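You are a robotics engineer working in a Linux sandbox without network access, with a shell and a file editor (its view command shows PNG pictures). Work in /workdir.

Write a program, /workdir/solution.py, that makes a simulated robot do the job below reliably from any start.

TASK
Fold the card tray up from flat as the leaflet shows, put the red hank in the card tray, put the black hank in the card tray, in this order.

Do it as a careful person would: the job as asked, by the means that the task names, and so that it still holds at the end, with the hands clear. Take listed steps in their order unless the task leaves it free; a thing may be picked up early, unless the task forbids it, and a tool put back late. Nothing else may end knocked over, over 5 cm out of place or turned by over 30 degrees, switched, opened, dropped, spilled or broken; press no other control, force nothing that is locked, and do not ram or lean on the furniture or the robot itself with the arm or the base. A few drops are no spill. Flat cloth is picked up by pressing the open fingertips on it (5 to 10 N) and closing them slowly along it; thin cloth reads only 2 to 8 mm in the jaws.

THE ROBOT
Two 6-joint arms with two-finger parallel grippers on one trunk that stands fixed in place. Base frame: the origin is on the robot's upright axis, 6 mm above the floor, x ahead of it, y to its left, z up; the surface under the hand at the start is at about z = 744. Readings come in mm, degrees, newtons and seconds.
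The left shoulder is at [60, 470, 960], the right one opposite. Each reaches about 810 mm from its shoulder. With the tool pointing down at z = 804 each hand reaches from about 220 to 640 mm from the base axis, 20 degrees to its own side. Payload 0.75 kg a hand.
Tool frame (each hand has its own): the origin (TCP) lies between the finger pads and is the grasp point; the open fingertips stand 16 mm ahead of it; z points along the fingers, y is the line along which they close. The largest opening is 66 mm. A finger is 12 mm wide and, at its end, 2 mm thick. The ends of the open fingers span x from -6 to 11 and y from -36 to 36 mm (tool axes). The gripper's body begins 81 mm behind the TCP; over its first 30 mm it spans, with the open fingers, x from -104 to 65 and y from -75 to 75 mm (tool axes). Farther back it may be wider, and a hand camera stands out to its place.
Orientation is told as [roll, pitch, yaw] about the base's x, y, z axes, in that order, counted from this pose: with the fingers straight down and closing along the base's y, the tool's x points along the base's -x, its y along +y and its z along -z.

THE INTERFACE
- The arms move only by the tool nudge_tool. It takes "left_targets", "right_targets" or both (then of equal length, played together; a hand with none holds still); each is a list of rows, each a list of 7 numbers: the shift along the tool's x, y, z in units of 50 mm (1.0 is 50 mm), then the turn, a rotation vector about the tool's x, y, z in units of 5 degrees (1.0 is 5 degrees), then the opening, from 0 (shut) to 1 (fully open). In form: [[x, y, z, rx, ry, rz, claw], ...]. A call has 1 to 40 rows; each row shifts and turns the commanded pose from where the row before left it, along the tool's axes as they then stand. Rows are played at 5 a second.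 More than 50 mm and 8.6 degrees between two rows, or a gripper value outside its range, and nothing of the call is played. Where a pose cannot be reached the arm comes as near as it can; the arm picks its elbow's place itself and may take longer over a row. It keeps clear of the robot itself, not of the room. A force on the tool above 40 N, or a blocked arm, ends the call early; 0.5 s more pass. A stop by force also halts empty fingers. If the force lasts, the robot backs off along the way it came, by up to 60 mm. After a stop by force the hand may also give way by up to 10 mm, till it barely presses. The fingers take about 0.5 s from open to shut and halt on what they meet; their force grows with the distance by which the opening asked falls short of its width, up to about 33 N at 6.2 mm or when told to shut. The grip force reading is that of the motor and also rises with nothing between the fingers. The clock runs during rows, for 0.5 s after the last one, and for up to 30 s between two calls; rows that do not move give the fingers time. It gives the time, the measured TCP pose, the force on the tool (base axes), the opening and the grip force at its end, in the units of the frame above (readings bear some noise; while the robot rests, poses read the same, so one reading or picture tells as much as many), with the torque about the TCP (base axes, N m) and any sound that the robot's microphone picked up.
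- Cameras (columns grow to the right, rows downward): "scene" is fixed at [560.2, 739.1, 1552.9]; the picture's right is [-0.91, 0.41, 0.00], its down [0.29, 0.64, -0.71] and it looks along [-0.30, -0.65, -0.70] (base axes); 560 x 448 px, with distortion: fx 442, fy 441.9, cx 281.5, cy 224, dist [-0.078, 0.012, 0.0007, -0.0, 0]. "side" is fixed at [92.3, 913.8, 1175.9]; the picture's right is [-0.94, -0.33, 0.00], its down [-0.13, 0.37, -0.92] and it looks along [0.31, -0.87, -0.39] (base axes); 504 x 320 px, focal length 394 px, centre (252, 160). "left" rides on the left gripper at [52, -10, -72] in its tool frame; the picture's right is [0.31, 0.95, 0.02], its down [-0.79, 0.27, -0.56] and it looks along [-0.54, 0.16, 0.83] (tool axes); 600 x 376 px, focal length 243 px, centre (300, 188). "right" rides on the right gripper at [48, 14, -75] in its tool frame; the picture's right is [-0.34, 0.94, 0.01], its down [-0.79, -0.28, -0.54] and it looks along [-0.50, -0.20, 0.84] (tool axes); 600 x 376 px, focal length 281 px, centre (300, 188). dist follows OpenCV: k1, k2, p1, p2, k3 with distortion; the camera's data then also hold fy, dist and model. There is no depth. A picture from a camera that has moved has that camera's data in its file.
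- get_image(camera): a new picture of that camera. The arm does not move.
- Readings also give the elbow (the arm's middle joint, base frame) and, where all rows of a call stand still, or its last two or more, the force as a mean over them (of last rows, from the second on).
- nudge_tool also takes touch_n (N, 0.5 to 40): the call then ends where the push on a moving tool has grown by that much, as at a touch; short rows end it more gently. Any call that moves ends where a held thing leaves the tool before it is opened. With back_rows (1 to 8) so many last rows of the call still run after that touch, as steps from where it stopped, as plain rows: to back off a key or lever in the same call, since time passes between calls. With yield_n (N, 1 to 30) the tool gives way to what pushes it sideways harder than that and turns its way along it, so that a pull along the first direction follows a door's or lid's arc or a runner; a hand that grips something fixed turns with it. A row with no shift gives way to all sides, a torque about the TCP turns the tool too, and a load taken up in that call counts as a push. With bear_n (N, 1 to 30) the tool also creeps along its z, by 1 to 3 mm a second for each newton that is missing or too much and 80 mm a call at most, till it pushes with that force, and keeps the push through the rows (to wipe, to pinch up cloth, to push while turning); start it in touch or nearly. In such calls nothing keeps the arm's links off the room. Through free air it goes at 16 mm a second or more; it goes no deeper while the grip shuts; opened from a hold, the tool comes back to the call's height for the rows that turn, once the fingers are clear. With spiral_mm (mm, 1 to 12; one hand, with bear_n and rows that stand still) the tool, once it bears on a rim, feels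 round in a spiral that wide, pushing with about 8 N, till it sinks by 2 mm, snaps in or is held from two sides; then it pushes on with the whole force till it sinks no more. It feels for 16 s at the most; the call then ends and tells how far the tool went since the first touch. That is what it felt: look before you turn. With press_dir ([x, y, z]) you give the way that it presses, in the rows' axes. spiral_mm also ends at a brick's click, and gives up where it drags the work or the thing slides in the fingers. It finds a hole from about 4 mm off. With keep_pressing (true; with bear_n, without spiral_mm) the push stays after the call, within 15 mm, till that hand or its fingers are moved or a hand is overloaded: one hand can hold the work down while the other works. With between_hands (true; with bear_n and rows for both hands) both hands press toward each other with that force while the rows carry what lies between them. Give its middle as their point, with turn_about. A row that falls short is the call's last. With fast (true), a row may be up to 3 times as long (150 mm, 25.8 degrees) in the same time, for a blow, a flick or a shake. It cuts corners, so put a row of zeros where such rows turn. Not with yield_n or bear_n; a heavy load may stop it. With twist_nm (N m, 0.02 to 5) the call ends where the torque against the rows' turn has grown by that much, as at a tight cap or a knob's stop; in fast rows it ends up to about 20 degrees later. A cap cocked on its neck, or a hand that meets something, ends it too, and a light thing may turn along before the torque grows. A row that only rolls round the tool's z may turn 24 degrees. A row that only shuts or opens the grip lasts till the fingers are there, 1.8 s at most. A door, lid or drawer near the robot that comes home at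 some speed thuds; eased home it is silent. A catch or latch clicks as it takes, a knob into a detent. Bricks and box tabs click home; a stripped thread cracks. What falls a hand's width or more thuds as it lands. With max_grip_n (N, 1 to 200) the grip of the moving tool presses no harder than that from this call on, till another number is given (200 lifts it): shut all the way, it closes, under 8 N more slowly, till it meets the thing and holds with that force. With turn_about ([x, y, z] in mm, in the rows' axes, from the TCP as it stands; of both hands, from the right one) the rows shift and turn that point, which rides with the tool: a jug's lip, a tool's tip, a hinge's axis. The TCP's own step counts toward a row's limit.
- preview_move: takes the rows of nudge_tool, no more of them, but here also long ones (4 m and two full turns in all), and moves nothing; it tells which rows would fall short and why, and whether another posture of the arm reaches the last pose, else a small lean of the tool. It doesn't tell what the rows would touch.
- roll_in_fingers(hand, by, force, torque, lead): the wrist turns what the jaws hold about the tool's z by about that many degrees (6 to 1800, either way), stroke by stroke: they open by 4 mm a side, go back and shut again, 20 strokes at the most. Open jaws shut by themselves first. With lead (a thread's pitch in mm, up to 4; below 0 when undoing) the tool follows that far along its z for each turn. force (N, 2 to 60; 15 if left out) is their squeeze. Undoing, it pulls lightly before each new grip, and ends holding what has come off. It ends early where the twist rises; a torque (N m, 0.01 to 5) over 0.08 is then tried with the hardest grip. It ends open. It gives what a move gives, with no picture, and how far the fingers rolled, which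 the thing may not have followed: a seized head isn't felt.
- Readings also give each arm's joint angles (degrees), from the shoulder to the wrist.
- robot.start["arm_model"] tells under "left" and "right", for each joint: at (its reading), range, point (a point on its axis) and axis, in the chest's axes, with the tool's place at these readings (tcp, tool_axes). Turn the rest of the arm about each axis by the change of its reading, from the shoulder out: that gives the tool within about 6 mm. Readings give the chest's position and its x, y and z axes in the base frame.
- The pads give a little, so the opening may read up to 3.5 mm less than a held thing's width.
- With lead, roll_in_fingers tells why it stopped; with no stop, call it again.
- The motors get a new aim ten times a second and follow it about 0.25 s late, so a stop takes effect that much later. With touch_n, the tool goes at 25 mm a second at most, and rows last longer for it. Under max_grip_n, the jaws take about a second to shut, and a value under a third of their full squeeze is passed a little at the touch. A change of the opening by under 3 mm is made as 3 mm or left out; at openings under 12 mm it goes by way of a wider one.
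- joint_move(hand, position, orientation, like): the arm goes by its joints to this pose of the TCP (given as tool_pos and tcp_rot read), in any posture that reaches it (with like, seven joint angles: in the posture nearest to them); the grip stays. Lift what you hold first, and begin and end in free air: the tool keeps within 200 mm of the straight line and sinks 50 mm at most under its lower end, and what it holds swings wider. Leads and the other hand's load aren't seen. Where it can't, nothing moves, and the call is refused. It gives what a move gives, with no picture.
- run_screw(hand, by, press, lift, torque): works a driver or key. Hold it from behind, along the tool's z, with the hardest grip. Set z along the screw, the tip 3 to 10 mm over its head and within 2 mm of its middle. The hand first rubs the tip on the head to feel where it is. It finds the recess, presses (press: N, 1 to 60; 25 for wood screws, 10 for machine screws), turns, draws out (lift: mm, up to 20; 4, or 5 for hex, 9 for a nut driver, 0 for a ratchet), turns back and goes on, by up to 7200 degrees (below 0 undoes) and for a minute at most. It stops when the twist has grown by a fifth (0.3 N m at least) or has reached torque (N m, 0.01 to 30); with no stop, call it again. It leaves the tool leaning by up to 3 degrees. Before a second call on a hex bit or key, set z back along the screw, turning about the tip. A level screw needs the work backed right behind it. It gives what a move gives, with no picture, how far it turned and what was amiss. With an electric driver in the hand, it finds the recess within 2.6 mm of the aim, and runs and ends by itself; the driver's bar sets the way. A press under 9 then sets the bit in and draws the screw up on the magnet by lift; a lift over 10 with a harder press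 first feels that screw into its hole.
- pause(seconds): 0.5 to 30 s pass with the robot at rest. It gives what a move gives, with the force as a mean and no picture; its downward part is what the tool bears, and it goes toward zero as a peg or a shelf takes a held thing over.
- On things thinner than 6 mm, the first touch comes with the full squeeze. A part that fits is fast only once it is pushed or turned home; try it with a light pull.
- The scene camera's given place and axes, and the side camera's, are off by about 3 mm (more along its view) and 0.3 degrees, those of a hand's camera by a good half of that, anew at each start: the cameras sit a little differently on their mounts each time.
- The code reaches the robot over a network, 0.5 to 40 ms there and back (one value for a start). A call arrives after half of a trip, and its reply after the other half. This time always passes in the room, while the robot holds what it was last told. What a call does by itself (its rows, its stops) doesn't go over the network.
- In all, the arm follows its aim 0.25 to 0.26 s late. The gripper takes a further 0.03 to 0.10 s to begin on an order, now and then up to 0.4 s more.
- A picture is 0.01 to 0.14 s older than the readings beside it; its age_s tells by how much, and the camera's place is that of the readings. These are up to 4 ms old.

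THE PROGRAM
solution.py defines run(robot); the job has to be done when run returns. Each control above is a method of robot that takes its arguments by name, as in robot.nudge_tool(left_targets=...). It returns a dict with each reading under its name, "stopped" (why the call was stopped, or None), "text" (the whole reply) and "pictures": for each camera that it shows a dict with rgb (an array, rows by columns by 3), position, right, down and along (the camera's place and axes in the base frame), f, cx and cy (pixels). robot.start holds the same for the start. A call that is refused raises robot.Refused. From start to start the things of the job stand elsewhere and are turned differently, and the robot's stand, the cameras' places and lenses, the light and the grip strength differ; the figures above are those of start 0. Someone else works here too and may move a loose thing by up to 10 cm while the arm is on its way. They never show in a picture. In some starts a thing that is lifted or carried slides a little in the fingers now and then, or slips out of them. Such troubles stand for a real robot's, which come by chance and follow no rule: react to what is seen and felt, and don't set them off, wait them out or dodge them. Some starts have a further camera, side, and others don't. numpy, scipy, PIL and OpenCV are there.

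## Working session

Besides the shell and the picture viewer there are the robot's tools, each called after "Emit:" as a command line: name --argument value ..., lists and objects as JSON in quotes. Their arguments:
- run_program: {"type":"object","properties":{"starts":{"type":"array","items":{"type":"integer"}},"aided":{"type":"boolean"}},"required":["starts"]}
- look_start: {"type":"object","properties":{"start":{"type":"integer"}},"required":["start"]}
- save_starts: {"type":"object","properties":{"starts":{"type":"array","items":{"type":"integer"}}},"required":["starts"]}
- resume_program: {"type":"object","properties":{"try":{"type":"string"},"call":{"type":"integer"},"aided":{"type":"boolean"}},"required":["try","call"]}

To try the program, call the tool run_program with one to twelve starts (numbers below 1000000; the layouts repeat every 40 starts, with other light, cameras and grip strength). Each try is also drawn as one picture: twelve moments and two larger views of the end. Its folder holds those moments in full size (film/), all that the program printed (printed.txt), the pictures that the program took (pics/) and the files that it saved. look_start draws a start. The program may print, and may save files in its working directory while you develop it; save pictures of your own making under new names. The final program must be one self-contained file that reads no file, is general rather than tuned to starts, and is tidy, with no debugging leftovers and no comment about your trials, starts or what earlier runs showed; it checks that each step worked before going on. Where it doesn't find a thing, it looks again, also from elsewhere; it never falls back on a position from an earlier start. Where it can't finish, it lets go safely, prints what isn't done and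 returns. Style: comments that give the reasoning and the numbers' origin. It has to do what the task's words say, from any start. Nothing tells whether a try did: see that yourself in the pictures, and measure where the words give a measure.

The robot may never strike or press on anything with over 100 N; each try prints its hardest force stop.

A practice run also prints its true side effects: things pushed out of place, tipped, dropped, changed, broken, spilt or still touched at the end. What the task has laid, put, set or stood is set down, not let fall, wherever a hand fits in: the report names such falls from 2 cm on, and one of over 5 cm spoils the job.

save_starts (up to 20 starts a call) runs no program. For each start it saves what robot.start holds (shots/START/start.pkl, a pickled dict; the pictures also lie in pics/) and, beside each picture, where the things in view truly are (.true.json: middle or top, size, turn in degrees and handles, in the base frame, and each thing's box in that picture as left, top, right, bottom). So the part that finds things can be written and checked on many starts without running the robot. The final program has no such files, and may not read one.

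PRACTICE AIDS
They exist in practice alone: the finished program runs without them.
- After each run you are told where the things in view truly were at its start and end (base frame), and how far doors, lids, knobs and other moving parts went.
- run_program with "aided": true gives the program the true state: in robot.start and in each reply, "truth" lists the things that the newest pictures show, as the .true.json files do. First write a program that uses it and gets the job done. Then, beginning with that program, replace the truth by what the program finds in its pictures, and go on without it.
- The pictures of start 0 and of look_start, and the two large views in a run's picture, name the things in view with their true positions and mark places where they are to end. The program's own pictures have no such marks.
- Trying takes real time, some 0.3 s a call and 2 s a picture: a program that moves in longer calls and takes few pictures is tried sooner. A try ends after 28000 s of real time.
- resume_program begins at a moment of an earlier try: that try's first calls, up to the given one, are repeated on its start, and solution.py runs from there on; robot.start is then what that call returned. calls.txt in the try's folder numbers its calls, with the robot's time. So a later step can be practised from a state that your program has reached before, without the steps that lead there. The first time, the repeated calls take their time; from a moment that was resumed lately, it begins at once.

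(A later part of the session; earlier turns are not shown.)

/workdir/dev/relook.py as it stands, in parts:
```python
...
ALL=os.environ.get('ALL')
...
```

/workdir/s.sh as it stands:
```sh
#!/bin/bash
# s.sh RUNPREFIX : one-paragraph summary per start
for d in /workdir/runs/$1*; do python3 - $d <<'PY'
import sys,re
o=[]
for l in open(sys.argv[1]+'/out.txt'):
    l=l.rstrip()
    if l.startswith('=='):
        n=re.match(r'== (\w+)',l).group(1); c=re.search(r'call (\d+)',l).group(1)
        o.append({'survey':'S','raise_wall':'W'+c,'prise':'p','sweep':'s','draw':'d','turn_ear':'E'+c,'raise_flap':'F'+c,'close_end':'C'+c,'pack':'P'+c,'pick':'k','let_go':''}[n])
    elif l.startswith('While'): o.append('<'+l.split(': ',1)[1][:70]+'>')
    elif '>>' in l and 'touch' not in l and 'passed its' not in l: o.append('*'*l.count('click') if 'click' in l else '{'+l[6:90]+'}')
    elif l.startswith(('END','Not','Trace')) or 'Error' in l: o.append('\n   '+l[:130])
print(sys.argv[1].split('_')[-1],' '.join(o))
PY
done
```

Emit:
run_program --starts '[33,5,13,1,24,29,37,17]' --aided true

```text
start 33: the program ran to its end; ended at 814 s after 527 calls; force stops 0; side effects: none; picture: runs/056_start33/film.png
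truly, at the start (base frame, mm): card tray middle [377.0, -31.0, 742.0], turned -120.0 degrees; red hank middle [316.0, 317.0, 752.0], turned 105.0 degrees; card tray inside top [381.0, -33.0, 744.0], turned -120.0 degrees; black hank middle [325.0, -417.0, 752.0], turned 133.0 degrees; card tray left front ear middle [358.0, 141.0, 742.0], turned to 0.0 degrees (shut 90.0, open 0.0); card tray right back ear middle [396.0, -204.0, 742.0], turned to 0.0 degrees (shut 90.0, open 0.0); card tray right wall top middle [289.0, -186.0, 742.0], turned to 0.0 degrees (shut 90.0, open 0.0); card tray right outer wall middle [306.0, -156.0, 742.0], turned to 0.0 degrees (shut 90.0, open 0.0); card tray right inner wall middle [272.0, -216.0, 742.0], turned to 0.0 degrees (shut 90.0, open 0.0); card tray front wall middle [288.0, 20.0, 742.0], turned to 0.0 degrees (shut 90.0, open 0.0); card tray left outer wall middle [448.0, 93.0, 742.0], turned to 0.0 degrees (shut 90.0, open 0.0); card tray left wall top middle [466.0, 123.0, 742.0], turned to 0.0 degrees (shut 90.0, open 0.0); card tray left inner wall middle [482.0, 153.0, 742.0], turned to 0.0 degrees (shut 90.0, open 0.0); card tray back wall middle [467.0, -83.0, 742.0], turned to 0.0 degrees (shut 90.0, open 0.0); card tray right front ear middle [219.0, -103.0, 742.0], turned to 0.0 degrees (shut 90.0, open 0.0); card tray left back ear middle [536.0, 40.0, 742.0], turned to 0.0 degrees (shut 90.0, open 0.0)
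truly, at the end (base frame, mm): card tray middle [349.0, -3.0, 742.0], turned -91.0 degrees; red hank middle [380.0, 2.0, 755.0], turned -90.0 degrees; card tray inside top [353.0, -3.0, 744.0], turned -91.0 degrees; black hank middle [318.0, -3.0, 755.0], turned -90.0 degrees; card tray left wall top middle [351.0, 105.0, 805.0], turned to 83.6 degrees (shut 90.0, open 0.0); card tray left outer wall middle [351.0, 109.0, 774.0], turned to 89.6 degrees (shut 90.0, open 0.0); card tray front wall middle [277.0, -2.0, 774.0], turned to 89.3 degrees (shut 90.0, open 0.0); card tray right wall top middle [347.0, -111.0, 805.0], turned to 83.7 degrees (shut 90.0, open 0.0); card tray right outer wall middle [347.0, -115.0, 774.0], turned to 89.6 degrees (shut 90.0, open 0.0); card tray right front ear middle [308.0, -111.0, 773.0], turned to 89.6 degrees (shut 90.0, open 0.0); card tray right inner wall middle [348.0, -107.0, 775.0], turned to 95.6 degrees (shut 90.0, open 0.0); card tray right back ear middle [387.0, -112.0, 773.0], turned to 89.6 degrees (shut 90.0, open 0.0); card tray back wall middle [421.0, -4.0, 774.0], turned to 89.3 degrees (shut 90.0, open 0.0)
truly, parts that move: card tray left front ear turns from 90 (shut) to 0 (open) degrees: 0 at the start, -20.5 to 141 on the way, 89.6 at the end; card tray right back ear turns from 90 (shut) to 0 (open) degrees: 0 at the start, -18.4 to 139.5 on the way, 89.6 at the end; card tray right wall top turns from 90 (shut) to 0 (open) degrees: 0 at the start, 0 to 98.3 on the way, 83.7 at the end; card tray right outer wall turns from 90 (shut) to 0 (open) degrees: 0 at the start, 0 to 90.6 on the way, 89.6 at the end; card tray right inner wall turns from 90 (shut) to 0 (open) degrees: 0 at the start, 0 to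 110.1 on the way, 95.6 at the end; card tray front wall turns from 90 (shut) to 0 (open) degrees: 0 at the start, 0 to 143.7 on the way, 89.3 at the end; card tray left outer wall turns from 90 (shut) to 0 (open) degrees: 0 at the start, 0 to 90.4 on the way, 89.6 at the end; card tray left wall top turns from 90 (shut) to 0 (open) degrees: 0 at the start, 0 to 99 on the way, 83.6 at the end

start 5: the program ran to its end; ended at 826 s after 529 calls; force stops 0; side effects: black hank was let fall 2 cm into its place; picture: runs/056_start5/film.png
truly, at the start (base frame, mm): card tray middle [386.0, 10.0, 756.0], turned -111.0 degrees; red hank middle [472.0, 378.0, 767.0], turned 43.0 degrees; card tray inside top [389.0, 9.0, 757.0], turned -111.0 degrees; black hank middle [569.0, -275.0, 767.0], turned -133.0 degrees; card tray left front ear middle [343.0, 175.0, 756.0], turned to 0.0 degrees (shut 90.0, open 0.0); card tray left wall top middle [447.0, 173.0, 756.0], turned to 0.0 degrees (shut 90.0, open 0.0); card tray left inner wall middle [458.0, 203.0, 756.0], turned to 0.0 degrees (shut 90.0, open 0.0); card tray left outer wall middle [435.0, 142.0, 756.0], turned to 0.0 degrees (shut 90.0, open 0.0); card tray right outer wall middle [336.0, -122.0, 756.0], turned to 0.0 degrees (shut 90.0, open 0.0); card tray right wall top middle [325.0, -153.0, 756.0], turned to 0.0 degrees (shut 90.0, open 0.0); card tray right inner wall middle [313.0, -184.0, 756.0], turned to 0.0 degrees (shut 90.0, open 0.0); card tray right front ear middle [244.0, -86.0, 756.0], turned to 0.0 degrees (shut 90.0, open 0.0); card tray right back ear middle [429.0, -156.0, 756.0], turned to 0.0 degrees (shut 90.0, open 0.0); card tray front wall middle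 [292.0, 45.0, 756.0], turned to 0.0 degrees (shut 90.0, open 0.0); card tray left back ear middle [527.0, 106.0, 756.0], turned to 0.0 degrees (shut 90.0, open 0.0); card tray back wall middle [479.0, -25.0, 756.0], turned to 0.0 degrees (shut 90.0, open 0.0)
truly, at the end (base frame, mm): card tray middle [379.0, 11.0, 756.0], turned -91.0 degrees; red hank middle [414.0, 16.0, 770.0], turned -90.0 degrees; card tray inside top [383.0, 11.0, 757.0], turned -91.0 degrees; black hank middle [350.0, 9.0, 770.0], turned 90.0 degrees; card tray left wall top middle [382.0, 119.0, 815.0], turned to 83.5 degrees (shut 90.0, open 0.0); card tray left outer wall middle [382.0, 123.0, 786.0], turned to 89.6 degrees (shut 90.0, open 0.0); card tray left inner wall middle [382.0, 116.0, 787.0], turned to 95.8 degrees (shut 90.0, open 0.0); card tray front wall middle [309.0, 13.0, 785.0], turned to 89.3 degrees (shut 90.0, open 0.0); card tray right wall top middle [376.0, -97.0, 815.0], turned to 83.7 degrees (shut 90.0, open 0.0); card tray right outer wall middle [376.0, -101.0, 786.0], turned to 89.6 degrees (shut 90.0, open 0.0); card tray right inner wall middle [376.0, -94.0, 787.0], turned to 95.6 degrees (shut 90.0, open 0.0); card tray back wall middle [449.0, 9.0, 785.0], turned to 89.3 degrees (shut 90.0, open 0.0)
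truly, parts that move: card tray left front ear turns from 90 (shut) to 0 (open) degrees: 0 at the start, -23.2 to 141 on the way, 89.6 at the end; card tray left wall top turns from 90 (shut) to 0 (open) degrees: 0 at the start, 0 to 100.4 on the way, 83.5 at the end; card tray left inner wall turns from 90 (shut) to 0 (open) degrees: 0 at the start, 0 to 109.4 on the way, 95.8 at the end; card tray left outer wall turns from 90 (shut) to 0 (open) degrees: 0 at the start, 0 to 90.4 on the way, 89.6 at the end; card tray right outer wall turns from 90 (shut) to 0 (open) degrees: 0 at the start, 0 to 90.5 on the way, 89.6 at the end; card tray right wall top turns from 90 (shut) to 0 (open) degrees: 0 at the start, 0 to 100.1 on the way, 83.7 at the end; card tray right inner wall turns from 90 (shut) to 0 (open) degrees: 0 at the start, 0 to 110.2 on the way, 95.6 at the end; card tray right front ear turns from 90 (shut) to 0 (open) degrees: 0 at the start, -23.2 to 141.2 on the way, 89.6 at the end

start 13: the program ran to its end; ended at 852 s after 558 calls; force stops 0; side effects: none; picture: runs/056_start13/film.png
truly, at the start (base frame, mm): card tray middle [390.0, 18.0, 745.0], turned -97.0 degrees; red hank middle [352.0, 407.0, 756.0], turned 98.0 degrees; card tray inside top [394.0, 17.0, 746.0], turned -97.0 degrees; black hank middle [459.0, -416.0, 756.0], turned -57.0 degrees; card tray left front ear middle [305.0, 169.0, 745.0], turned to 0.0 degrees (shut 90.0, open 0.0); card tray left outer wall middle [406.0, 159.0, 745.0], turned to 0.0 degrees (shut 90.0, open 0.0); card tray left wall top middle [411.0, 193.0, 745.0], turned to 0.0 degrees (shut 90.0, open 0.0); card tray front wall middle [286.0, 30.0, 745.0], turned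 to 0.0 degrees (shut 90.0, open 0.0); card tray left inner wall middle [415.0, 226.0, 745.0], turned to 0.0 degrees (shut 90.0, open 0.0); card tray right outer wall middle [373.0, -124.0, 745.0], turned to 0.0 degrees (shut 90.0, open 0.0); card tray right wall top middle [369.0, -158.0, 745.0], turned to 0.0 degrees (shut 90.0, open 0.0); card tray right front ear middle [271.0, -110.0, 745.0], turned to 0.0 degrees (shut 90.0, open 0.0); card tray right inner wall middle [365.0, -191.0, 745.0], turned to 0.0 degrees (shut 90.0, open 0.0); card tray left back ear middle [508.0, 145.0, 745.0], turned to 0.0 degrees (shut 90.0, open 0.0); card tray right back ear middle [475.0, -134.0, 745.0], turned to 0.0 degrees (shut 90.0, open 0.0); card tray back wall middle [493.0, 5.0, 745.0], turned to 0.0 degrees (shut 90.0, open 0.0)
truly, at the end (base frame, mm): card tray middle [391.0, 23.0, 745.0], turned -96.0 degrees; red hank middle [423.0, 23.0, 759.0], turned -95.0 degrees; card tray inside top [395.0, 22.0, 746.0], turned -96.0 degrees; black hank middle [364.0, 22.0, 759.0], turned 85.0 degrees; card tray left wall top middle [402.0, 130.0, 807.0], turned to 83.6 degrees (shut 90.0, open 0.0); card tray front wall middle [318.0, 31.0, 776.0], turned to 89.3 degrees (shut 90.0, open 0.0); card tray left outer wall middle [403.0, 133.0, 776.0], turned to 89.6 degrees (shut 90.0, open 0.0); card tray left inner wall middle [402.0, 126.0, 777.0], turned to 95.7 degrees (shut 90.0, open 0.0); card tray left back ear middle [442.0, 126.0, 775.0], turned to 89.6 degrees (shut 90.0, open 0.0); card tray right wall top middle [379.0, -84.0, 807.0], turned to 82.6 degrees (shut 90.0, open 0.0); card tray right inner wall middle [380.0, -81.0, 777.0], turned to 96.7 degrees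 (shut 90.0, open 0.0)
truly, parts that move: card tray left front ear turns from 90 (shut) to 0 (open) degrees: 0 at the start, -13.5 to 141.4 on the way, 89.6 at the end; card tray left outer wall turns from 90 (shut) to 0 (open) degrees: 0 at the start, 0 to 90.4 on the way, 89.6 at the end; card tray left wall top turns from 90 (shut) to 0 (open) degrees: 0 at the start, 0 to 98.4 on the way, 83.6 at the end; card tray front wall turns from 90 (shut) to 0 (open) degrees: 0 at the start, 0 to 141.3 on the way, 89.3 at the end; card tray left inner wall turns from 90 (shut) to 0 (open) degrees: 0 at the start, 0 to 109.6 on the way, 95.7 at the end; card tray right outer wall turns from 90 (shut) to 0 (open) degrees: 0 at the start, 0 to 91.5 on the way, 89.6 at the end; card tray right wall top turns from 90 (shut) to 0 (open) degrees: 0 at the start, 0 to 96.4 on the way, 82.6 at the end; card tray right front ear turns from 90 (shut) to 0 (open) degrees: 0 at the start, -13.5 to 141.5 on the way, 89.6 at the end

start 1: the program ran to its end; ended at 1069 s after 743 calls; force stops 0; side effects: none; picture: runs/056_start1/film.png
truly, at the start (base frame, mm): card tray middle [444.0, -141.0, 756.0], turned -65.0 degrees; red hank middle [561.0, 336.0, 766.0], turned 7.0 degrees; card tray inside top [447.0, -140.0, 757.0], turned -65.0 degrees; black hank middle [392.0, -393.0, 766.0], turned 134.0 degrees; card tray left inner wall middle [364.0, 32.0, 756.0], turned to 0.0 degrees (shut 90.0, open 0.0); card tray left wall top middle [377.0, 6.0, 756.0], turned to 0.0 degrees (shut 90.0, open 0.0); card tray front wall middle [357.0, -181.0, 756.0], turned to 0.0 degrees (shut 90.0, open 0.0); card tray left outer wall middle [389.0, -21.0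, 756.0], turned to 0.0 degrees (shut 90.0, open 0.0); card tray right front ear middle [414.0, -302.0, 756.0], turned to 0.0 degrees (shut 90.0, open 0.0); card tray left back ear middle [474.0, 19.0, 756.0], turned to 0.0 degrees (shut 90.0, open 0.0); card tray left front ear middle [303.0, -59.0, 756.0], turned to 0.0 degrees (shut 90.0, open 0.0); card tray right outer wall middle [499.0, -262.0, 756.0], turned to 0.0 degrees (shut 90.0, open 0.0); card tray right wall top middle [511.0, -289.0, 756.0], turned to 0.0 degrees (shut 90.0, open 0.0); card tray right inner wall middle [523.0, -315.0, 756.0], turned to 0.0 degrees (shut 90.0, open 0.0); card tray back wall middle [531.0, -102.0, 756.0], turned to 0.0 degrees (shut 90.0, open 0.0); card tray right back ear middle [585.0, -223.0, 756.0], turned to 0.0 degrees (shut 90.0, open 0.0)
truly, at the end (base frame, mm): card tray middle [402.0, -58.0, 756.0], turned -79.0 degrees; red hank middle [444.0, -43.0, 769.0], turned 104.0 degrees; card tray inside top [406.0, -58.0, 757.0], turned -79.0 degrees; black hank middle [378.0, -57.0, 769.0], turned 103.0 degrees; card tray right wall top middle [422.0, -159.0, 809.0], turned to 83.7 degrees (shut 90.0, open 0.0); card tray right inner wall middle [421.0, -155.0, 783.0], turned to 95.5 degrees (shut 90.0, open 0.0); card tray front wall middle [334.0, -72.0, 782.0], turned to 89.4 degrees (shut 90.0, open 0.0); card tray left wall top middle [383.0, 43.0, 809.0], turned to 83.2 degrees (shut 90.0, open 0.0)
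truly, parts that move: card tray left inner wall turns from 90 (shut) to 0 (open) degrees: 0 at the start, 0 to 110.2 on the way, 95.9 at the end; card tray left wall top turns from 90 (shut) to 0 (open) degrees: 0 at the start, 0 to 99.8 on the way, 83.2 at the end; card tray front wall turns from 90 (shut) to 0 (open) degrees: 0 at the start, 0 to 140.6 on the way, 89.4 at the end; card tray left outer wall turns from 90 (shut) to 0 (open) degrees: 0 at the start, 0 to 90.5 on the way, 89.5 at the end; card tray right front ear turns from 90 (shut) to 0 (open) degrees: 0 at the start, -8.8 to 141.7 on the way, 89.6 at the end; card tray left back ear turns from 90 (shut) to 0 (open) degrees: 0 at the start, -17.9 to 139.9 on the way, 89.6 at the end; card tray left front ear turns from 90 (shut) to 0 (open) degrees: 0 at the start, -8.8 to 140.5 on the way, 89.6 at the end; card tray right outer wall turns from 90 (shut) to 0 (open) degrees: 0 at the start, 0 to 91 on the way, 89.5 at the end

start 24: the program ran to its end; ended at 1015 s after 676 calls; force stops 0; side effects: none; picture: runs/056_start24/film.png
truly, at the start (base frame, mm): card tray middle [406.0, -26.0, 749.0], turned -46.0 degrees; red hank middle [251.0, 288.0, 760.0], turned -82.0 degrees; card tray inside top [409.0, -23.0, 750.0], turned -46.0 degrees; black hank middle [615.0, -343.0, 760.0], turned -71.0 degrees; card tray left wall top middle [292.0, 93.0, 749.0], turned to 0.0 degrees (shut 90.0, open 0.0); card tray left inner wall middle [271.0, 115.0, 749.0], turned to 0.0 degrees (shut 90.0, open 0.0); card tray left outer wall middle [314.0, 71.0, 749.0], turned to 0.0 degrees (shut 90.0, open 0.0); card tray left back ear middle [386.0, 143.0, 749.0], turned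 to 0.0 degrees (shut 90.0, open 0.0); card tray left front ear middle [239.0, 2.0, 749.0], turned to 0.0 degrees (shut 90.0, open 0.0); card tray back wall middle [481.0, 46.0, 749.0], turned to 0.0 degrees (shut 90.0, open 0.0); card tray front wall middle [332.0, -97.0, 749.0], turned to 0.0 degrees (shut 90.0, open 0.0); leaflet middle [658.0, 215.0, 880.0], turned -39.0 degrees; card tray right outer wall middle [499.0, -122.0, 749.0], turned to 0.0 degrees (shut 90.0, open 0.0); card tray right back ear middle [574.0, -54.0, 749.0], turned to 0.0 degrees (shut 90.0, open 0.0); card tray right wall top middle [520.0, -145.0, 749.0], turned to 0.0 degrees (shut 90.0, open 0.0); card tray right front ear middle [426.0, -195.0, 749.0], turned to 0.0 degrees (shut 90.0, open 0.0)
truly, at the end (base frame, mm): card tray middle [384.0, -5.0, 749.0], turned -81.0 degrees; red hank middle [424.0, 8.0, 763.0], turned 101.0 degrees; card tray inside top [389.0, -4.0, 750.0], turned -81.0 degrees; black hank middle [353.0, -9.0, 763.0], turned 99.0 degrees; card tray right wall top middle [399.0, -106.0, 805.0], turned to 83.2 degrees (shut 90.0, open 0.0); card tray left wall top middle [369.0, 96.0, 805.0], turned to 83.8 degrees (shut 90.0, open 0.0); card tray right outer wall middle [400.0, -110.0, 777.0], turned to 89.5 degrees (shut 90.0, open 0.0); card tray right inner wall middle [399.0, -103.0, 778.0], turned to 96.0 degrees (shut 90.0, open 0.0); card tray left outer wall middle [369.0, 100.0, 777.0], turned to 89.5 degrees (shut 90.0, open 0.0); card tray left inner wall middle [370.0, 93.0, 778.0], turned to 95.4 degrees (shut 90.0, open 0.0)
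truly, parts that move: card tray left wall top turns from 90 (shut) to 0 (open) degrees: 0 at the start, 0 to 99.2 on the way, 83.8 at the end; card tray left inner wall turns from 90 (shut) to 0 (open) degrees: 0 at the start, 0 to 109.2 on the way, 95.4 at the end; card tray left outer wall turns from 90 (shut) to 0 (open) degrees: 0 at the start, 0 to 90.5 on the way, 89.5 at the end; card tray left back ear turns from 90 (shut) to 0 (open) degrees: 0 at the start, -26.5 to 138.7 on the way, 89.6 at the end; card tray left front ear turns from 90 (shut) to 0 (open) degrees: 0 at the start, -19.5 to 140.5 on the way, 89.6 at the end; card tray back wall turns from 90 (shut) to 0 (open) degrees: 0 at the start, 0 to 145.8 on the way, 89.4 at the end; card tray front wall turns from 90 (shut) to 0 (open) degrees: 0 at the start, 0 to 143.2 on the way, 89.4 at the end; card tray right outer wall turns from 90 (shut) to 0 (open) degrees: 0 at the start, -0.1 to 90.7 on the way, 89.5 at the end

start 29: the program ran to its end; ended at 1100 s after 741 calls; force stops 3, the hardest at 41 N; side effects: none; picture: runs/056_start29/film.png
truly, at the start (base frame, mm): card tray middle [335.0, -168.0, 749.0], turned -126.0 degrees; red hank middle [325.0, 216.0, 759.0], turned -156.0 degrees; card tray inside top [338.0, -170.0, 750.0], turned -126.0 degrees; black hank middle [408.0, -497.0, 759.0], turned -88.0 degrees; card tray left front ear middle [335.0, -10.0, 749.0], turned to 0.0 degrees (shut 90.0, open 0.0); card tray front wall middle [258.0, -112.0, 749.0], turned to 0.0 degrees (shut 90.0, open 0.0); card tray left outer wall middle [410.0, -66.0, 749.0], turned to 0.0 degrees (shut 90.0, open 0.0); card tray left wall top middle [427.0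, -42.0, 749.0], turned to 0.0 degrees (shut 90.0, open 0.0); card tray left inner wall middle [444.0, -18.0, 749.0], turned to 0.0 degrees (shut 90.0, open 0.0); card tray left back ear middle [486.0, -121.0, 749.0], turned to 0.0 degrees (shut 90.0, open 0.0); card tray back wall middle [411.0, -224.0, 749.0], turned to 0.0 degrees (shut 90.0, open 0.0); card tray right back ear middle [335.0, -326.0, 749.0], turned to 0.0 degrees (shut 90.0, open 0.0); card tray right outer wall middle [260.0, -270.0, 749.0], turned to 0.0 degrees (shut 90.0, open 0.0); card tray right wall top middle [243.0, -294.0, 749.0], turned to 0.0 degrees (shut 90.0, open 0.0); card tray right inner wall middle [225.0, -318.0, 749.0], turned to 0.0 degrees (shut 90.0, open 0.0); leaflet middle [642.0, -117.0, 880.0], turned -75.0 degrees
truly, at the end (base frame, mm): card tray middle [356.0, -58.0, 749.0], turned -88.0 degrees; red hank middle [393.0, -55.0, 762.0], turned -88.0 degrees; card tray inside top [360.0, -58.0, 750.0], turned -88.0 degrees; black hank middle [330.0, -62.0, 762.0], turned 93.0 degrees; card tray right wall top middle [359.0, -155.0, 802.0], turned to 83.7 degrees (shut 90.0, open 0.0); card tray right outer wall middle [359.0, -158.0, 775.0], turned to 89.5 degrees (shut 90.0, open 0.0); card tray right inner wall middle [358.0, -151.0, 776.0], turned to 95.5 degrees (shut 90.0, open 0.0); card tray front wall middle [287.0, -60.0, 775.0], turned to 89.4 degrees (shut 90.0, open 0.0)
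truly, parts that move: card tray left front ear turns from 90 (shut) to 0 (open) degrees: 0 at the start, -22.5 to 140.3 on the way, 89.6 at the end; card tray front wall turns from 90 (shut) to 0 (open) degrees: 0 at the start, 0 to 144.2 on the way, 89.4 at the end; card tray left outer wall turns from 90 (shut) to 0 (open) degrees: 0 at the start, -1.8 to 90.5 on the way, 89.5 at the end; card tray left wall top turns from 90 (shut) to 0 (open) degrees: 0 at the start, -4 to 98.8 on the way, 83.4 at the end; card tray left inner wall turns from 90 (shut) to 0 (open) degrees: 0 at the start, -3.8 to 109.6 on the way, 95.7 at the end; card tray left back ear turns from 90 (shut) to 0 (open) degrees: 0 at the start, -13.9 to 139.2 on the way, 89.6 at the end; card tray back wall turns from 90 (shut) to 0 (open) degrees: 0 at the start, 0 to 143 on the way, 89.4 at the end; card tray right back ear turns from 90 (shut) to 0 (open) degrees: 0 at the start, -13.9 to 140 on the way, 89.6 at the end

start 37: the program ran to its end; ended at 964 s after 651 calls; force stops 0; side effects: none; picture: runs/056_start37/film.png
truly, at the start (base frame, mm): card tray middle [484.0, -21.0, 754.0], turned -94.0 degrees; red hank middle [398.0, 352.0, 764.0], turned 179.0 degrees; card tray inside top [488.0, -21.0, 756.0], turned -94.0 degrees; black hank middle [477.0, -306.0, 764.0], turned 158.0 degrees; card tray right front ear middle [373.0, -143.0, 754.0], turned to 0.0 degrees (shut 90.0, open 0.0); card tray left front ear middle [392.0, 115.0, 754.0], turned to 0.0 degrees (shut 90.0, open 0.0); card tray front wall middle [381.0, -14.0, 754.0], turned to 0.0 degrees (shut 90.0, open 0.0); card tray right outer wall middle [475.0, -146.0, 754.0], turned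 to 0.0 degrees (shut 90.0, open 0.0); card tray right wall top middle [473.0, -176.0, 754.0], turned to 0.0 degrees (shut 90.0, open 0.0); card tray right inner wall middle [471.0, -206.0, 754.0], turned to 0.0 degrees (shut 90.0, open 0.0); card tray left wall top middle [495.0, 134.0, 754.0], turned to 0.0 degrees (shut 90.0, open 0.0); card tray left inner wall middle [497.0, 164.0, 754.0], turned to 0.0 degrees (shut 90.0, open 0.0); card tray left outer wall middle [493.0, 104.0, 754.0], turned to 0.0 degrees (shut 90.0, open 0.0); card tray right back ear middle [576.0, -157.0, 754.0], turned to 0.0 degrees (shut 90.0, open 0.0); card tray left back ear middle [594.0, 101.0, 754.0], turned to 0.0 degrees (shut 90.0, open 0.0); card tray back wall middle [586.0, -28.0, 754.0], turned to 0.0 degrees (shut 90.0, open 0.0)
truly, at the end (base frame, mm): card tray middle [442.0, -32.0, 754.0], turned -96.0 degrees; red hank middle [484.0, -23.0, 767.0], turned -91.0 degrees; card tray inside top [446.0, -33.0, 756.0], turned -96.0 degrees; black hank middle [412.0, -29.0, 767.0], turned 84.0 degrees; card tray right wall top middle [431.0, -128.0, 808.0], turned to 83.5 degrees (shut 90.0, open 0.0); card tray left wall top middle [452.0, 63.0, 808.0], turned to 83.4 degrees (shut 90.0, open 0.0); card tray right outer wall middle [431.0, -131.0, 781.0], turned to 89.5 degrees (shut 90.0, open 0.0); card tray front wall middle [366.0, -24.0, 781.0], turned to 89.6 degrees (shut 90.0, open 0.0); card tray right inner wall middle [432.0, -124.0, 782.0], turned to 95.7 degrees (shut 90.0, open 0.0); card tray left outer wall middle [452.0, 66.0, 781.0], turned to 89.5 degrees (shut 90.0, open 0.0); card tray left inner wall middle [451.0, 59.0, 782.0], turned to 95.8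 degrees (shut 90.0, open 0.0)
truly, parts that move: card tray right front ear turns from 90 (shut) to 0 (open) degrees: 0 at the start, -13.7 to 140.5 on the way, 89.6 at the end; card tray left front ear turns from 90 (shut) to 0 (open) degrees: 0 at the start, -13.7 to 141.3 on the way, 89.6 at the end; card tray front wall turns from 90 (shut) to 0 (open) degrees: 0 at the start, 0 to 141.2 on the way, 89.6 at the end; card tray right outer wall turns from 90 (shut) to 0 (open) degrees: 0 at the start, 0 to 91 on the way, 89.5 at the end; card tray right wall top turns from 90 (shut) to 0 (open) degrees: 0 at the start, 0 to 98.8 on the way, 83.5 at the end; card tray right inner wall turns from 90 (shut) to 0 (open) degrees: 0 at the start, 0 to 110.6 on the way, 95.7 at the end; card tray left wall top turns from 90 (shut) to 0 (open) degrees: 0 at the start, 0 to 99.3 on the way, 83.4 at the end; card tray left inner wall turns from 90 (shut) to 0 (open) degrees: 0 at the start, 0 to 107.4 on the way, 95.8 at the end

start 17: the program ran to its end; ended at 851 s after 566 calls; force stops 0; side effects: none; picture: runs/056_start17/film.png
truly, at the start (base frame, mm): card tray middle [344.0, -8.0, 755.0], turned -50.0 degrees; red hank middle [491.0, 327.0, 766.0], turned -147.0 degrees; card tray inside top [347.0, -5.0, 757.0], turned -50.0 degrees; black hank middle [409.0, -349.0, 766.0], turned 46.0 degrees; card tray left back ear middle [326.0, 174.0, 755.0], turned to 0.0 degrees (shut 90.0, open 0.0); card tray left outer wall middle [248.0, 104.0, 755.0], turned to 0.0 degrees (shut 90.0, open 0.0); card tray back wall middle [425.0, 61.0, 755.0], turned to 0.0 degrees (shut 90.0, open 0.0); card tray left wall top middle [227.0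, 129.0, 755.0], turned to 0.0 degrees (shut 90.0, open 0.0); card tray left inner wall middle [206.0, 153.0, 755.0], turned to 0.0 degrees (shut 90.0, open 0.0); card tray front wall middle [263.0, -77.0, 755.0], turned to 0.0 degrees (shut 90.0, open 0.0); card tray left front ear middle [167.0, 38.0, 755.0], turned to 0.0 degrees (shut 90.0, open 0.0); card tray right front ear middle [361.0, -191.0, 755.0], turned to 0.0 degrees (shut 90.0, open 0.0); card tray right outer wall middle [440.0, -121.0, 755.0], turned to 0.0 degrees (shut 90.0, open 0.0); card tray right back ear middle [521.0, -54.0, 755.0], turned to 0.0 degrees (shut 90.0, open 0.0); card tray right wall top middle [461.0, -145.0, 755.0], turned to 0.0 degrees (shut 90.0, open 0.0); card tray right inner wall middle [481.0, -169.0, 755.0], turned to 0.0 degrees (shut 90.0, open 0.0)
truly, at the end (base frame, mm): card tray middle [368.0, -42.0, 755.0], turned -82.0 degrees; red hank middle [405.0, -36.0, 769.0], turned 99.0 degrees; card tray inside top [372.0, -41.0, 757.0], turned -82.0 degrees; black hank middle [344.0, -45.0, 769.0], turned -81.0 degrees; card tray right wall top middle [384.0, -156.0, 813.0], turned to 83.7 degrees (shut 90.0, open 0.0); card tray right outer wall middle [385.0, -160.0, 784.0], turned to 89.5 degrees (shut 90.0, open 0.0); card tray right inner wall middle [384.0, -153.0, 785.0], turned to 95.5 degrees (shut 90.0, open 0.0); card tray left wall top middle [351.0, 72.0, 813.0], turned to 83.8 degrees (shut 90.0, open 0.0); card tray left outer wall middle [351.0, 76.0, 784.0], turned to 89.5 degrees (shut 90.0, open 0.0); card tray left inner wall middle [352.0, 69.0, 785.0], turned to 95.5 degrees (shut 90.0, open 0.0); card tray front wall middle [291.0, -53.0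, 784.0], turned to 89.4 degrees (shut 90.0, open 0.0)
truly, parts that move: card tray left back ear turns from 90 (shut) to 0 (open) degrees: 0 at the start, -27.2 to 141.1 on the way, 89.6 at the end; card tray left outer wall turns from 90 (shut) to 0 (open) degrees: 0 at the start, 0 to 90.5 on the way, 89.5 at the end; card tray back wall turns from 90 (shut) to 0 (open) degrees: 0 at the start, 0 to 146.1 on the way, 89.4 at the end; card tray left wall top turns from 90 (shut) to 0 (open) degrees: 0 at the start, 0 to 99.3 on the way, 83.8 at the end; card tray left inner wall turns from 90 (shut) to 0 (open) degrees: 0 at the start, 0 to 109.4 on the way, 95.5 at the end; card tray front wall turns from 90 (shut) to 0 (open) degrees: 0 at the start, 0 to 146.8 on the way, 89.4 at the end; card tray left front ear turns from 90 (shut) to 0 (open) degrees: 0 at the start, -27.9 to 140.8 on the way, 89.6 at the end; card tray right front ear turns from 90 (shut) to 0 (open) degrees: 0 at the start, -27.9 to 142 on the way, 89.6 at the end
```

```bash
cd /workdir && rm -rf bak056 && cp -r src bak056
bash s.sh 056
```

```text
start1 S W31 p p s W121 d p p p s E234 E259 E274 E299 F314 F337 d C373 {407 ['stopped in row 4 (right hand): the held thing left the tool; the commanded pos} {414 ['stopped in row 5 (right hand): the held thing left the tool; the commanded pos} ** C439 {467 ['stopped in row 7 (left hand): the held thing left the tool; the commanded pose} ** P494 k P533 k <the black hank is nowhere to be seen>  P633 <the black hank is nowhere to be seen>  P706 
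   END call 743 t=1069 real=985 F89 B89 lf90 lb90 rf90 rb90 Lo90 Lt83 Li96 Ro90 Rt84 Ri96 |402,-58 y11
start13 S W31 p p s W120 p p s E215 E239 E254 E279 F294 F317 C339 {372 ['stopped in row 2 (right hand): the held thing left the tool; the commanded pos} {374 ['stopped in row 4 (right hand): the held thing left the tool; the commanded pos} {379 ['stopped in row 7 (right hand): the held thing left the tool; the commanded pos} {381 ['stopped in row 9 (right hand): the held thing left the tool; the commanded pos} ** C409 {431 ['stopped in row 1 (left hand): the held thing left the tool; the commanded pose} {433 ['stopped in row 2 (left hand): the held thing left the tool; the commanded pose} {435 ['stopped in row 4 (left hand): the held thing left the tool; the commanded pose} {442 ['stopped in row 6 (left hand): the held thing left the tool; the commanded pose} ** P468 k P508 k <a place is out of the right arm's reach>  P545 
   END call 558 t=852 real=891 F89 B89 lf90 lb90 rf90 rb90 Lo90 Lt84 Li96 Ro90 Rt83 Ri97 |391,23 y-6
start17 S W31 p p p s W140 d p s E225 E250 E265 E290 F305 F328 d C364 {397 ['stopped in row 2 (right hand): the held thing left the tool; the commanded pos} ** C430 ** P486 k P525 k 
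   END call 566 t=851 real=863 F89 B89 lf90 lb90 rf90 rb90 Lo90 Lt84 Li96 Ro90 Rt84 Ri96 |368,-42 y8
start24 S W31 p p p p p p <the edge of the long wall would not lift>  W145 p p s W236 d p p s E345 d E383 E398 E423 F438 F461 C483 {505 ['stopped in row 2 (right hand): the held thing left the tool; the commanded pos} {507 ['stopped in row 2 (right hand): the held thing left the tool; the commanded pos} {515 ['stopped in row 7 (right hand): the held thing left the tool; the commanded pos} ** C542 ** P596 k P636 k 
   END call 676 t=1015 real=1036 F89 B89 lf90 lb90 rf90 rb90 Lo90 Lt84 Li95 Ro90 Rt83 Ri96 |384,-5 y9
start29 S W31 p p s W121 d p s E206 d E244 E259 E284 F299 F322 C344 <stopped in row 7 (right hand): the force on the tool passed its limit >  C401 <stopped in row 11 (right hand): the force on the tool passed its limit>  C468 d ** C557 <stopped in row 11 (left hand): the force on the tool passed its limit >  C604 {624 ['stopped in row 2 (left hand): the held thing left the tool; the commanded pose} {626 ['stopped in row 2 (left hand): the held thing left the tool; the commanded pose} {628 ['stopped in row 4 (left hand): the held thing left the tool; the commanded pose} ** P660 k P699 k 
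   END call 741 t=1100 real=1127 F89 B89 lf90 lb90 rf90 rb90 Lo90 Lt83 Li96 Ro90 Rt84 Ri96 |356,-58 y2
start33 S W31 p s W102 d p p s E204 E228 E243 E268 F283 F306 C328 ** C392 ** P447 k P487 k 
   END call 527 t=814 real=841 F89 B89 lf90 lb90 rf90 rb90 Lo90 Lt84 Li96 Ro90 Rt84 Ri96 |349,-3 y-1
start37 S W31 p p s W119 d p p s E220 d E258 E273 d E311 d F349 F372 d C408 d ** C487 d ** P557 k P596 d k 
   END call 651 t=964 real=933 F90 B89 lf90 lb90 rf90 rb90 Lo90 Lt83 Li96 Ro90 Rt84 Ri96 |442,-32 y-6
start5 S W31 p s W102 d p p s E203 E227 E242 E267 F282 F305 C327 {360 ['stopped in row 2 (right hand): the held thing left the tool; the commanded pos} ** C393 {416 ['stopped in row 2 (left hand): the held thing left the tool; the commanded pose} ** P449 k P488 k 
   END call 529 t=826 real=833 F89 B89 lf90 lb90 rf90 rb90 Lo90 Lt84 Li96 Ro90 Rt84 Ri96 |379,11 y-1
```

View /workdir/runs/056_start29/film.png

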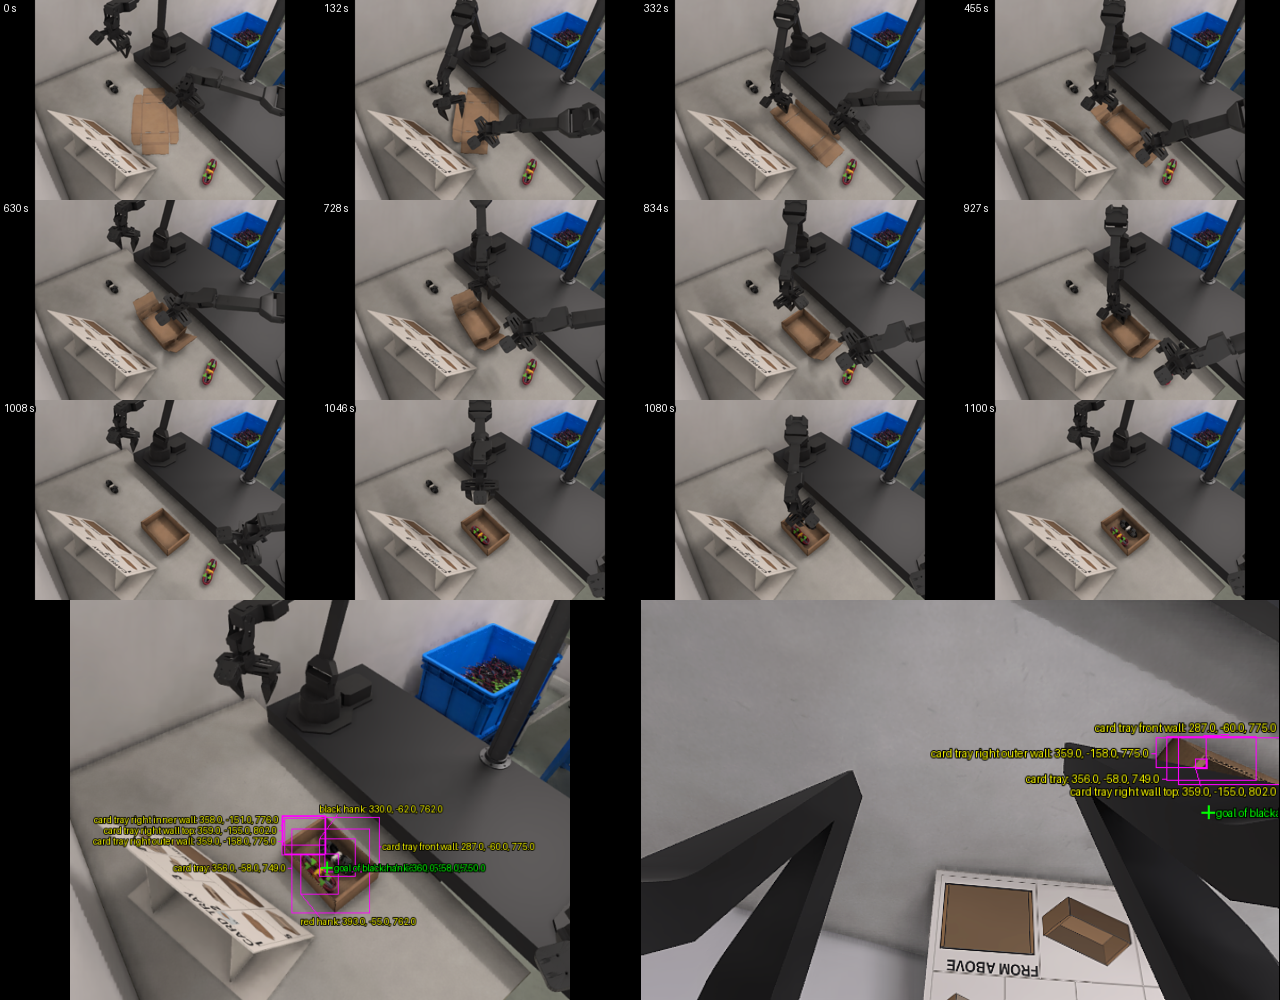

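```bash
cd /workdir && grep -m1 '^    \[' runs/056_start29/out.txt | cut -c1-130; awk '/== close_end/{c++} c>=1 && c<=4' runs/056_start29/out.txt | grep -E 'tucki|squee|While|==|click' | awk '!/tucki\[(9|8[59] [689])/' | cut -c1-150 | head -64
```

```text
    [331.7, -166.5, -36.3, 748.0, 201.0, 134.8, 53.3] [0.8, 0.3, 0.0, -2.6, 0.3, -1.2, -0.6, -0.1, 0.0, 1.7, 1.0, -0.4] {'name': '
== close_end[-1] call 344 t=538 real=554
 368 r tucki[48 -50 42 0 34] e[1 0 -2] [11 -234 54] f[1 1 2] g59.9 
 369 r tucki[86 1 42 0] e[3 0 4] [13 -131 92] f[-4 -3 8] g60.3 F84 B83 lf82 lb81 rf87 rb87 Ro74 Rt14 Ri14
 375 r tucki[85 110 28 1] e[1 -0 0] [11 -90 45] f[-3 -4 1] g35.3 Ro82
 376 r tucki[86 122 20 1] e[0 -0 0] [10 -93 44] f[3 0 -2] g26.5 Ro83
 377 r tucki[87 135 14 1] e[0 -0 0] [10 -95 44] f[1 -2 -1] g21.0 Ro84 Rt0 Ri-1
 378 r tucki[88 150 17 1] e[0 -1 -0] [11 -95 41] f[-3 -3 1] g17.5 rf89 rb89 Ro85
 380 r tucki[89 150 41 1] e[2 0 2] [12 -87 24] f[-4 -5 9] g28.6 Ro89 Rt-1 Ri-2
 381 r squee[20 24] e[3 2 4] [14 -88 24] f[2 0 12] g25.6 rf90 rb90 Rt-2 Ri-4
 382 r squee[22 19] e[3 -2 2] [14 -95 24] f[6 0 5] g19.0 rf88 rb88 Ro84 Rt1 Ri-1
 383 r squee[24 14] e[3 -1 -0] [13 -96 24] f[0 -6 12] g15.0 Ri0
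 384 r squee[25 10] e[3 1 -1] [13 -96 24] f[5 -1 8] g11.3 rf89 rb89 Ro88 Rt-2 Ri-3
 385 r squee[25 0] e[2 -0 -1] [13 -97 24] f[8 0 6] g4.9 rf90 rb90 Ro90 Rt-3 Ri-5
 386 r squee[25 0] e[2 -0 -1] [13 -97 24] f[10 2 4] g4.9 Ri-4
 387 r squee[25 0] e[-1 -1 -1] [9 -98 24] f[9 1 4] g5.6 Rt-2 Ri-3 |337,-74 y3
 388 r squee[21 0] e[-2 -1 3] [9 -98 24] f[2 -5 8] g5.6 Rt-1 |337,-75 y3
 389 r squee[17 0] e[-2 -1 7] [9 -98 24] f[-7 -13 23] g5.6 |337,-74 y3
 390 r squee[13 0] e[-1 -1 11] [10 -98 24] f[-4 -4 8] g5.5 
While trying to close the right end: stopped in row 7 (right hand): the force on the tool passed its limit at 40 N (the readings are from after the st
== let_go() call 390 t=606 real=628
== close_end[-1] call 401 t=621 real=647
 435 r tucki[50 -37 42 0 34] e[-1 1 -2] [9 -225 63] f[1 1 2] g60.3 
 436 r tucki[86 12 42 0] e[2 -1 1] [12 -124 89] f[-2 -2 1] g60.3 F85 B84 lf82 rb84 Ro55
 442 r tucki[85 110 28 1] e[1 0 1] [11 -89 46] f[-3 -4 1] g34.6 
 443 r tucki[86 122 20 1] e[1 -0 1] [11 -93 45] f[3 1 -1] g26.7 rf88 Ro83
 444 r tucki[87 135 14 1] e[0 -0 1] [10 -95 45] f[2 -1 -2] g20.9 rf89 rb89 Ro84 Rt-1 Ri-2
 445 r tucki[88 150 17 1] e[0 -0 -1] [10 -95 40] f[-2 -5 1] g17.2 Ro86 Rt0 Ri-1
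 447 r tucki[89 150 41 1] e[1 0 3] [11 -87 24] f[-4 -6 7] g28.6 Ro88 Rt-1 Ri-2
 448 r squee[20 24] e[2 2 4] [12 -88 24] f[-2 -4 19] g23.9 rf90 rb90 Ro90 Rt-4 Ri-5
 449 r squee[22 19] e[3 2 2] [13 -90 24] f[3 -0 17] g21.4 Ri-6
 450 r squee[24 14] e[3 -1 -0] [13 -96 24] f[-0 -4 14] g15.1 rf89 rb89 Ro85 Rt0 Ri-2
 451 r squee[25 10] e[2 -1 -1] [13 -98 24] f[3 -4 14] g10.6 Ro86 Rt-1 Ri-3
 452 r squee[25 0] e[2 -1 -1] [13 -97 24] f[4 -2 4] g4.9 rf90 rb90 Ro90 Rt-4 Ri-5
 453 r squee[25 0] e[2 -1 -1] [13 -97 24] f[7 1 2] g4.9 
 454 r squee[25 0] e[2 -1 -1] [12 -98 24] f[10 2 4] g5.7 Ro89
 455 r squee[21 0] e[1 -1 3] [11 -98 24] f[8 -1 4] g5.7 Ro90
 456 r squee[17 0] e[-1 -1 7] [10 -98 24] f[-2 -8 21] g5.5 Rt-2 Ri-4
 457 r squee[13 0] e[-1 -1 11] [10 -98 24] f[-5 -4 9] g5.5 
While trying to close the right end: stopped in row 11 (right hand): the force on the tool passed its limit at 40 N (the readings are from after the s
== let_go() call 457 t=701 real=737
== close_end[-1] call 468 t=717 real=756
== draw[-1 -1 343 -51 4] call 468 t=717 real=757
 516 r tucki[51 -44 42 0 34] e[-2 0 -1] [8 -228 61] f[2 1 1] g59.6 
 517 r tucki[86 4 42 0] e[2 -3 0] [12 -132 89] f[-2 -2 1] g59.6 F84 B83 lf82 lb81 rf89 rb89 Ro85 Rt5 Ri3
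 523 r tucki[85 110 28 1] e[-2 3 1] [8 -85 46] f[-4 -1 4] g35.6 Rt85
 524 r tucki[86 122 20 1] e[-1 1 1] [9 -91 46] f[2 4 2] g27.3 F85 B85 lb82 rf89 rb89 Ro86 Rt95 Ri9
 525 r tucki[87 135 14 1] e[-0 1 2] [10 -93 46] f[-1 2 4] g21.7 F86 B86 Ro87 Rt96
 526 r tucki[88 150 17 1] e[1 1 1] [11 -93 43] f[-8 -1 11] g18.2 lf83 lb83 rf90 rb90 Ro88 Rt99 Ri36
 528 r tucki[89 150 41 1] e[4 -5 -3] [14 -92 19] f[-1 -1 4] g30.2 Ro89 Rt98 Ri59
 529 r squee[20 24] e[2 -1 -1] [12 -91 19] f[1 1 0] g23.9 Ri62
 530 r squee[22 19] e[-0 1 -3] [10 -91 19] f[5 7 -7] g21.1 Rt96 Ri65 |352,-56 y3
 531 r squee[24 14] e[-3 -1 -3] [7 -96 21] f[3 7 -10] g15.5 Rt76 Ri94 |351,-57 y2
 532 r squee[25 10] e[-3 -1 -3] [7 -98 22] f[2 4 -10] g11.1 Ro90 Rt70 Ri107
 533 r squee[25 0] e[-3 -1 0] [7 -98 25] f[-2 2 -10] g8.5 Ri110 |351,-58 y2 t1
 534 r squee[25 0] e[-2 -1 1] [8 -98 26] f[1 3 -8] g8.5 Ri111 |351,-57 y2 t1
 535 r squee[25 0] e[-1 -1 2] [9 -98 27] f[-1 3 -8] g8.4 Rt69 |352,-57 y2 t1
 536 r squee[21 0] e[1 -1 1] [10 -98 22] f[-3 -1 -1] g8.4 Rt70 Ri110 |353,-57 y3
 537 r squee[17 0] e[1 -0 5] [11 -97 22] f[-8 -5 13] g8.4 
   >> 538 ['heard: click, click']
 538 r squee[13 0] e[5 -1 1] [15 -98 14] f[-3 -4 9] g9.2 F87 B87 lf84 lb84 Rt80 Ri100
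 541 r squee[73 24 4] e[4 1 3] [14 -93 76] f[-0 -1 -2] g23.9 
== close_end[1] call 557 t=846 real=890
 571 l tucki[47 -51 42 0 34] e[1 -2 1] [11 234 56] f[-0 1 0] g59.6 
 572 l tucki[86 1 42 0] e[2 0 3] [12 131 91] f[-3 2 1] g59.6 lf86 lb86 Lo53
```

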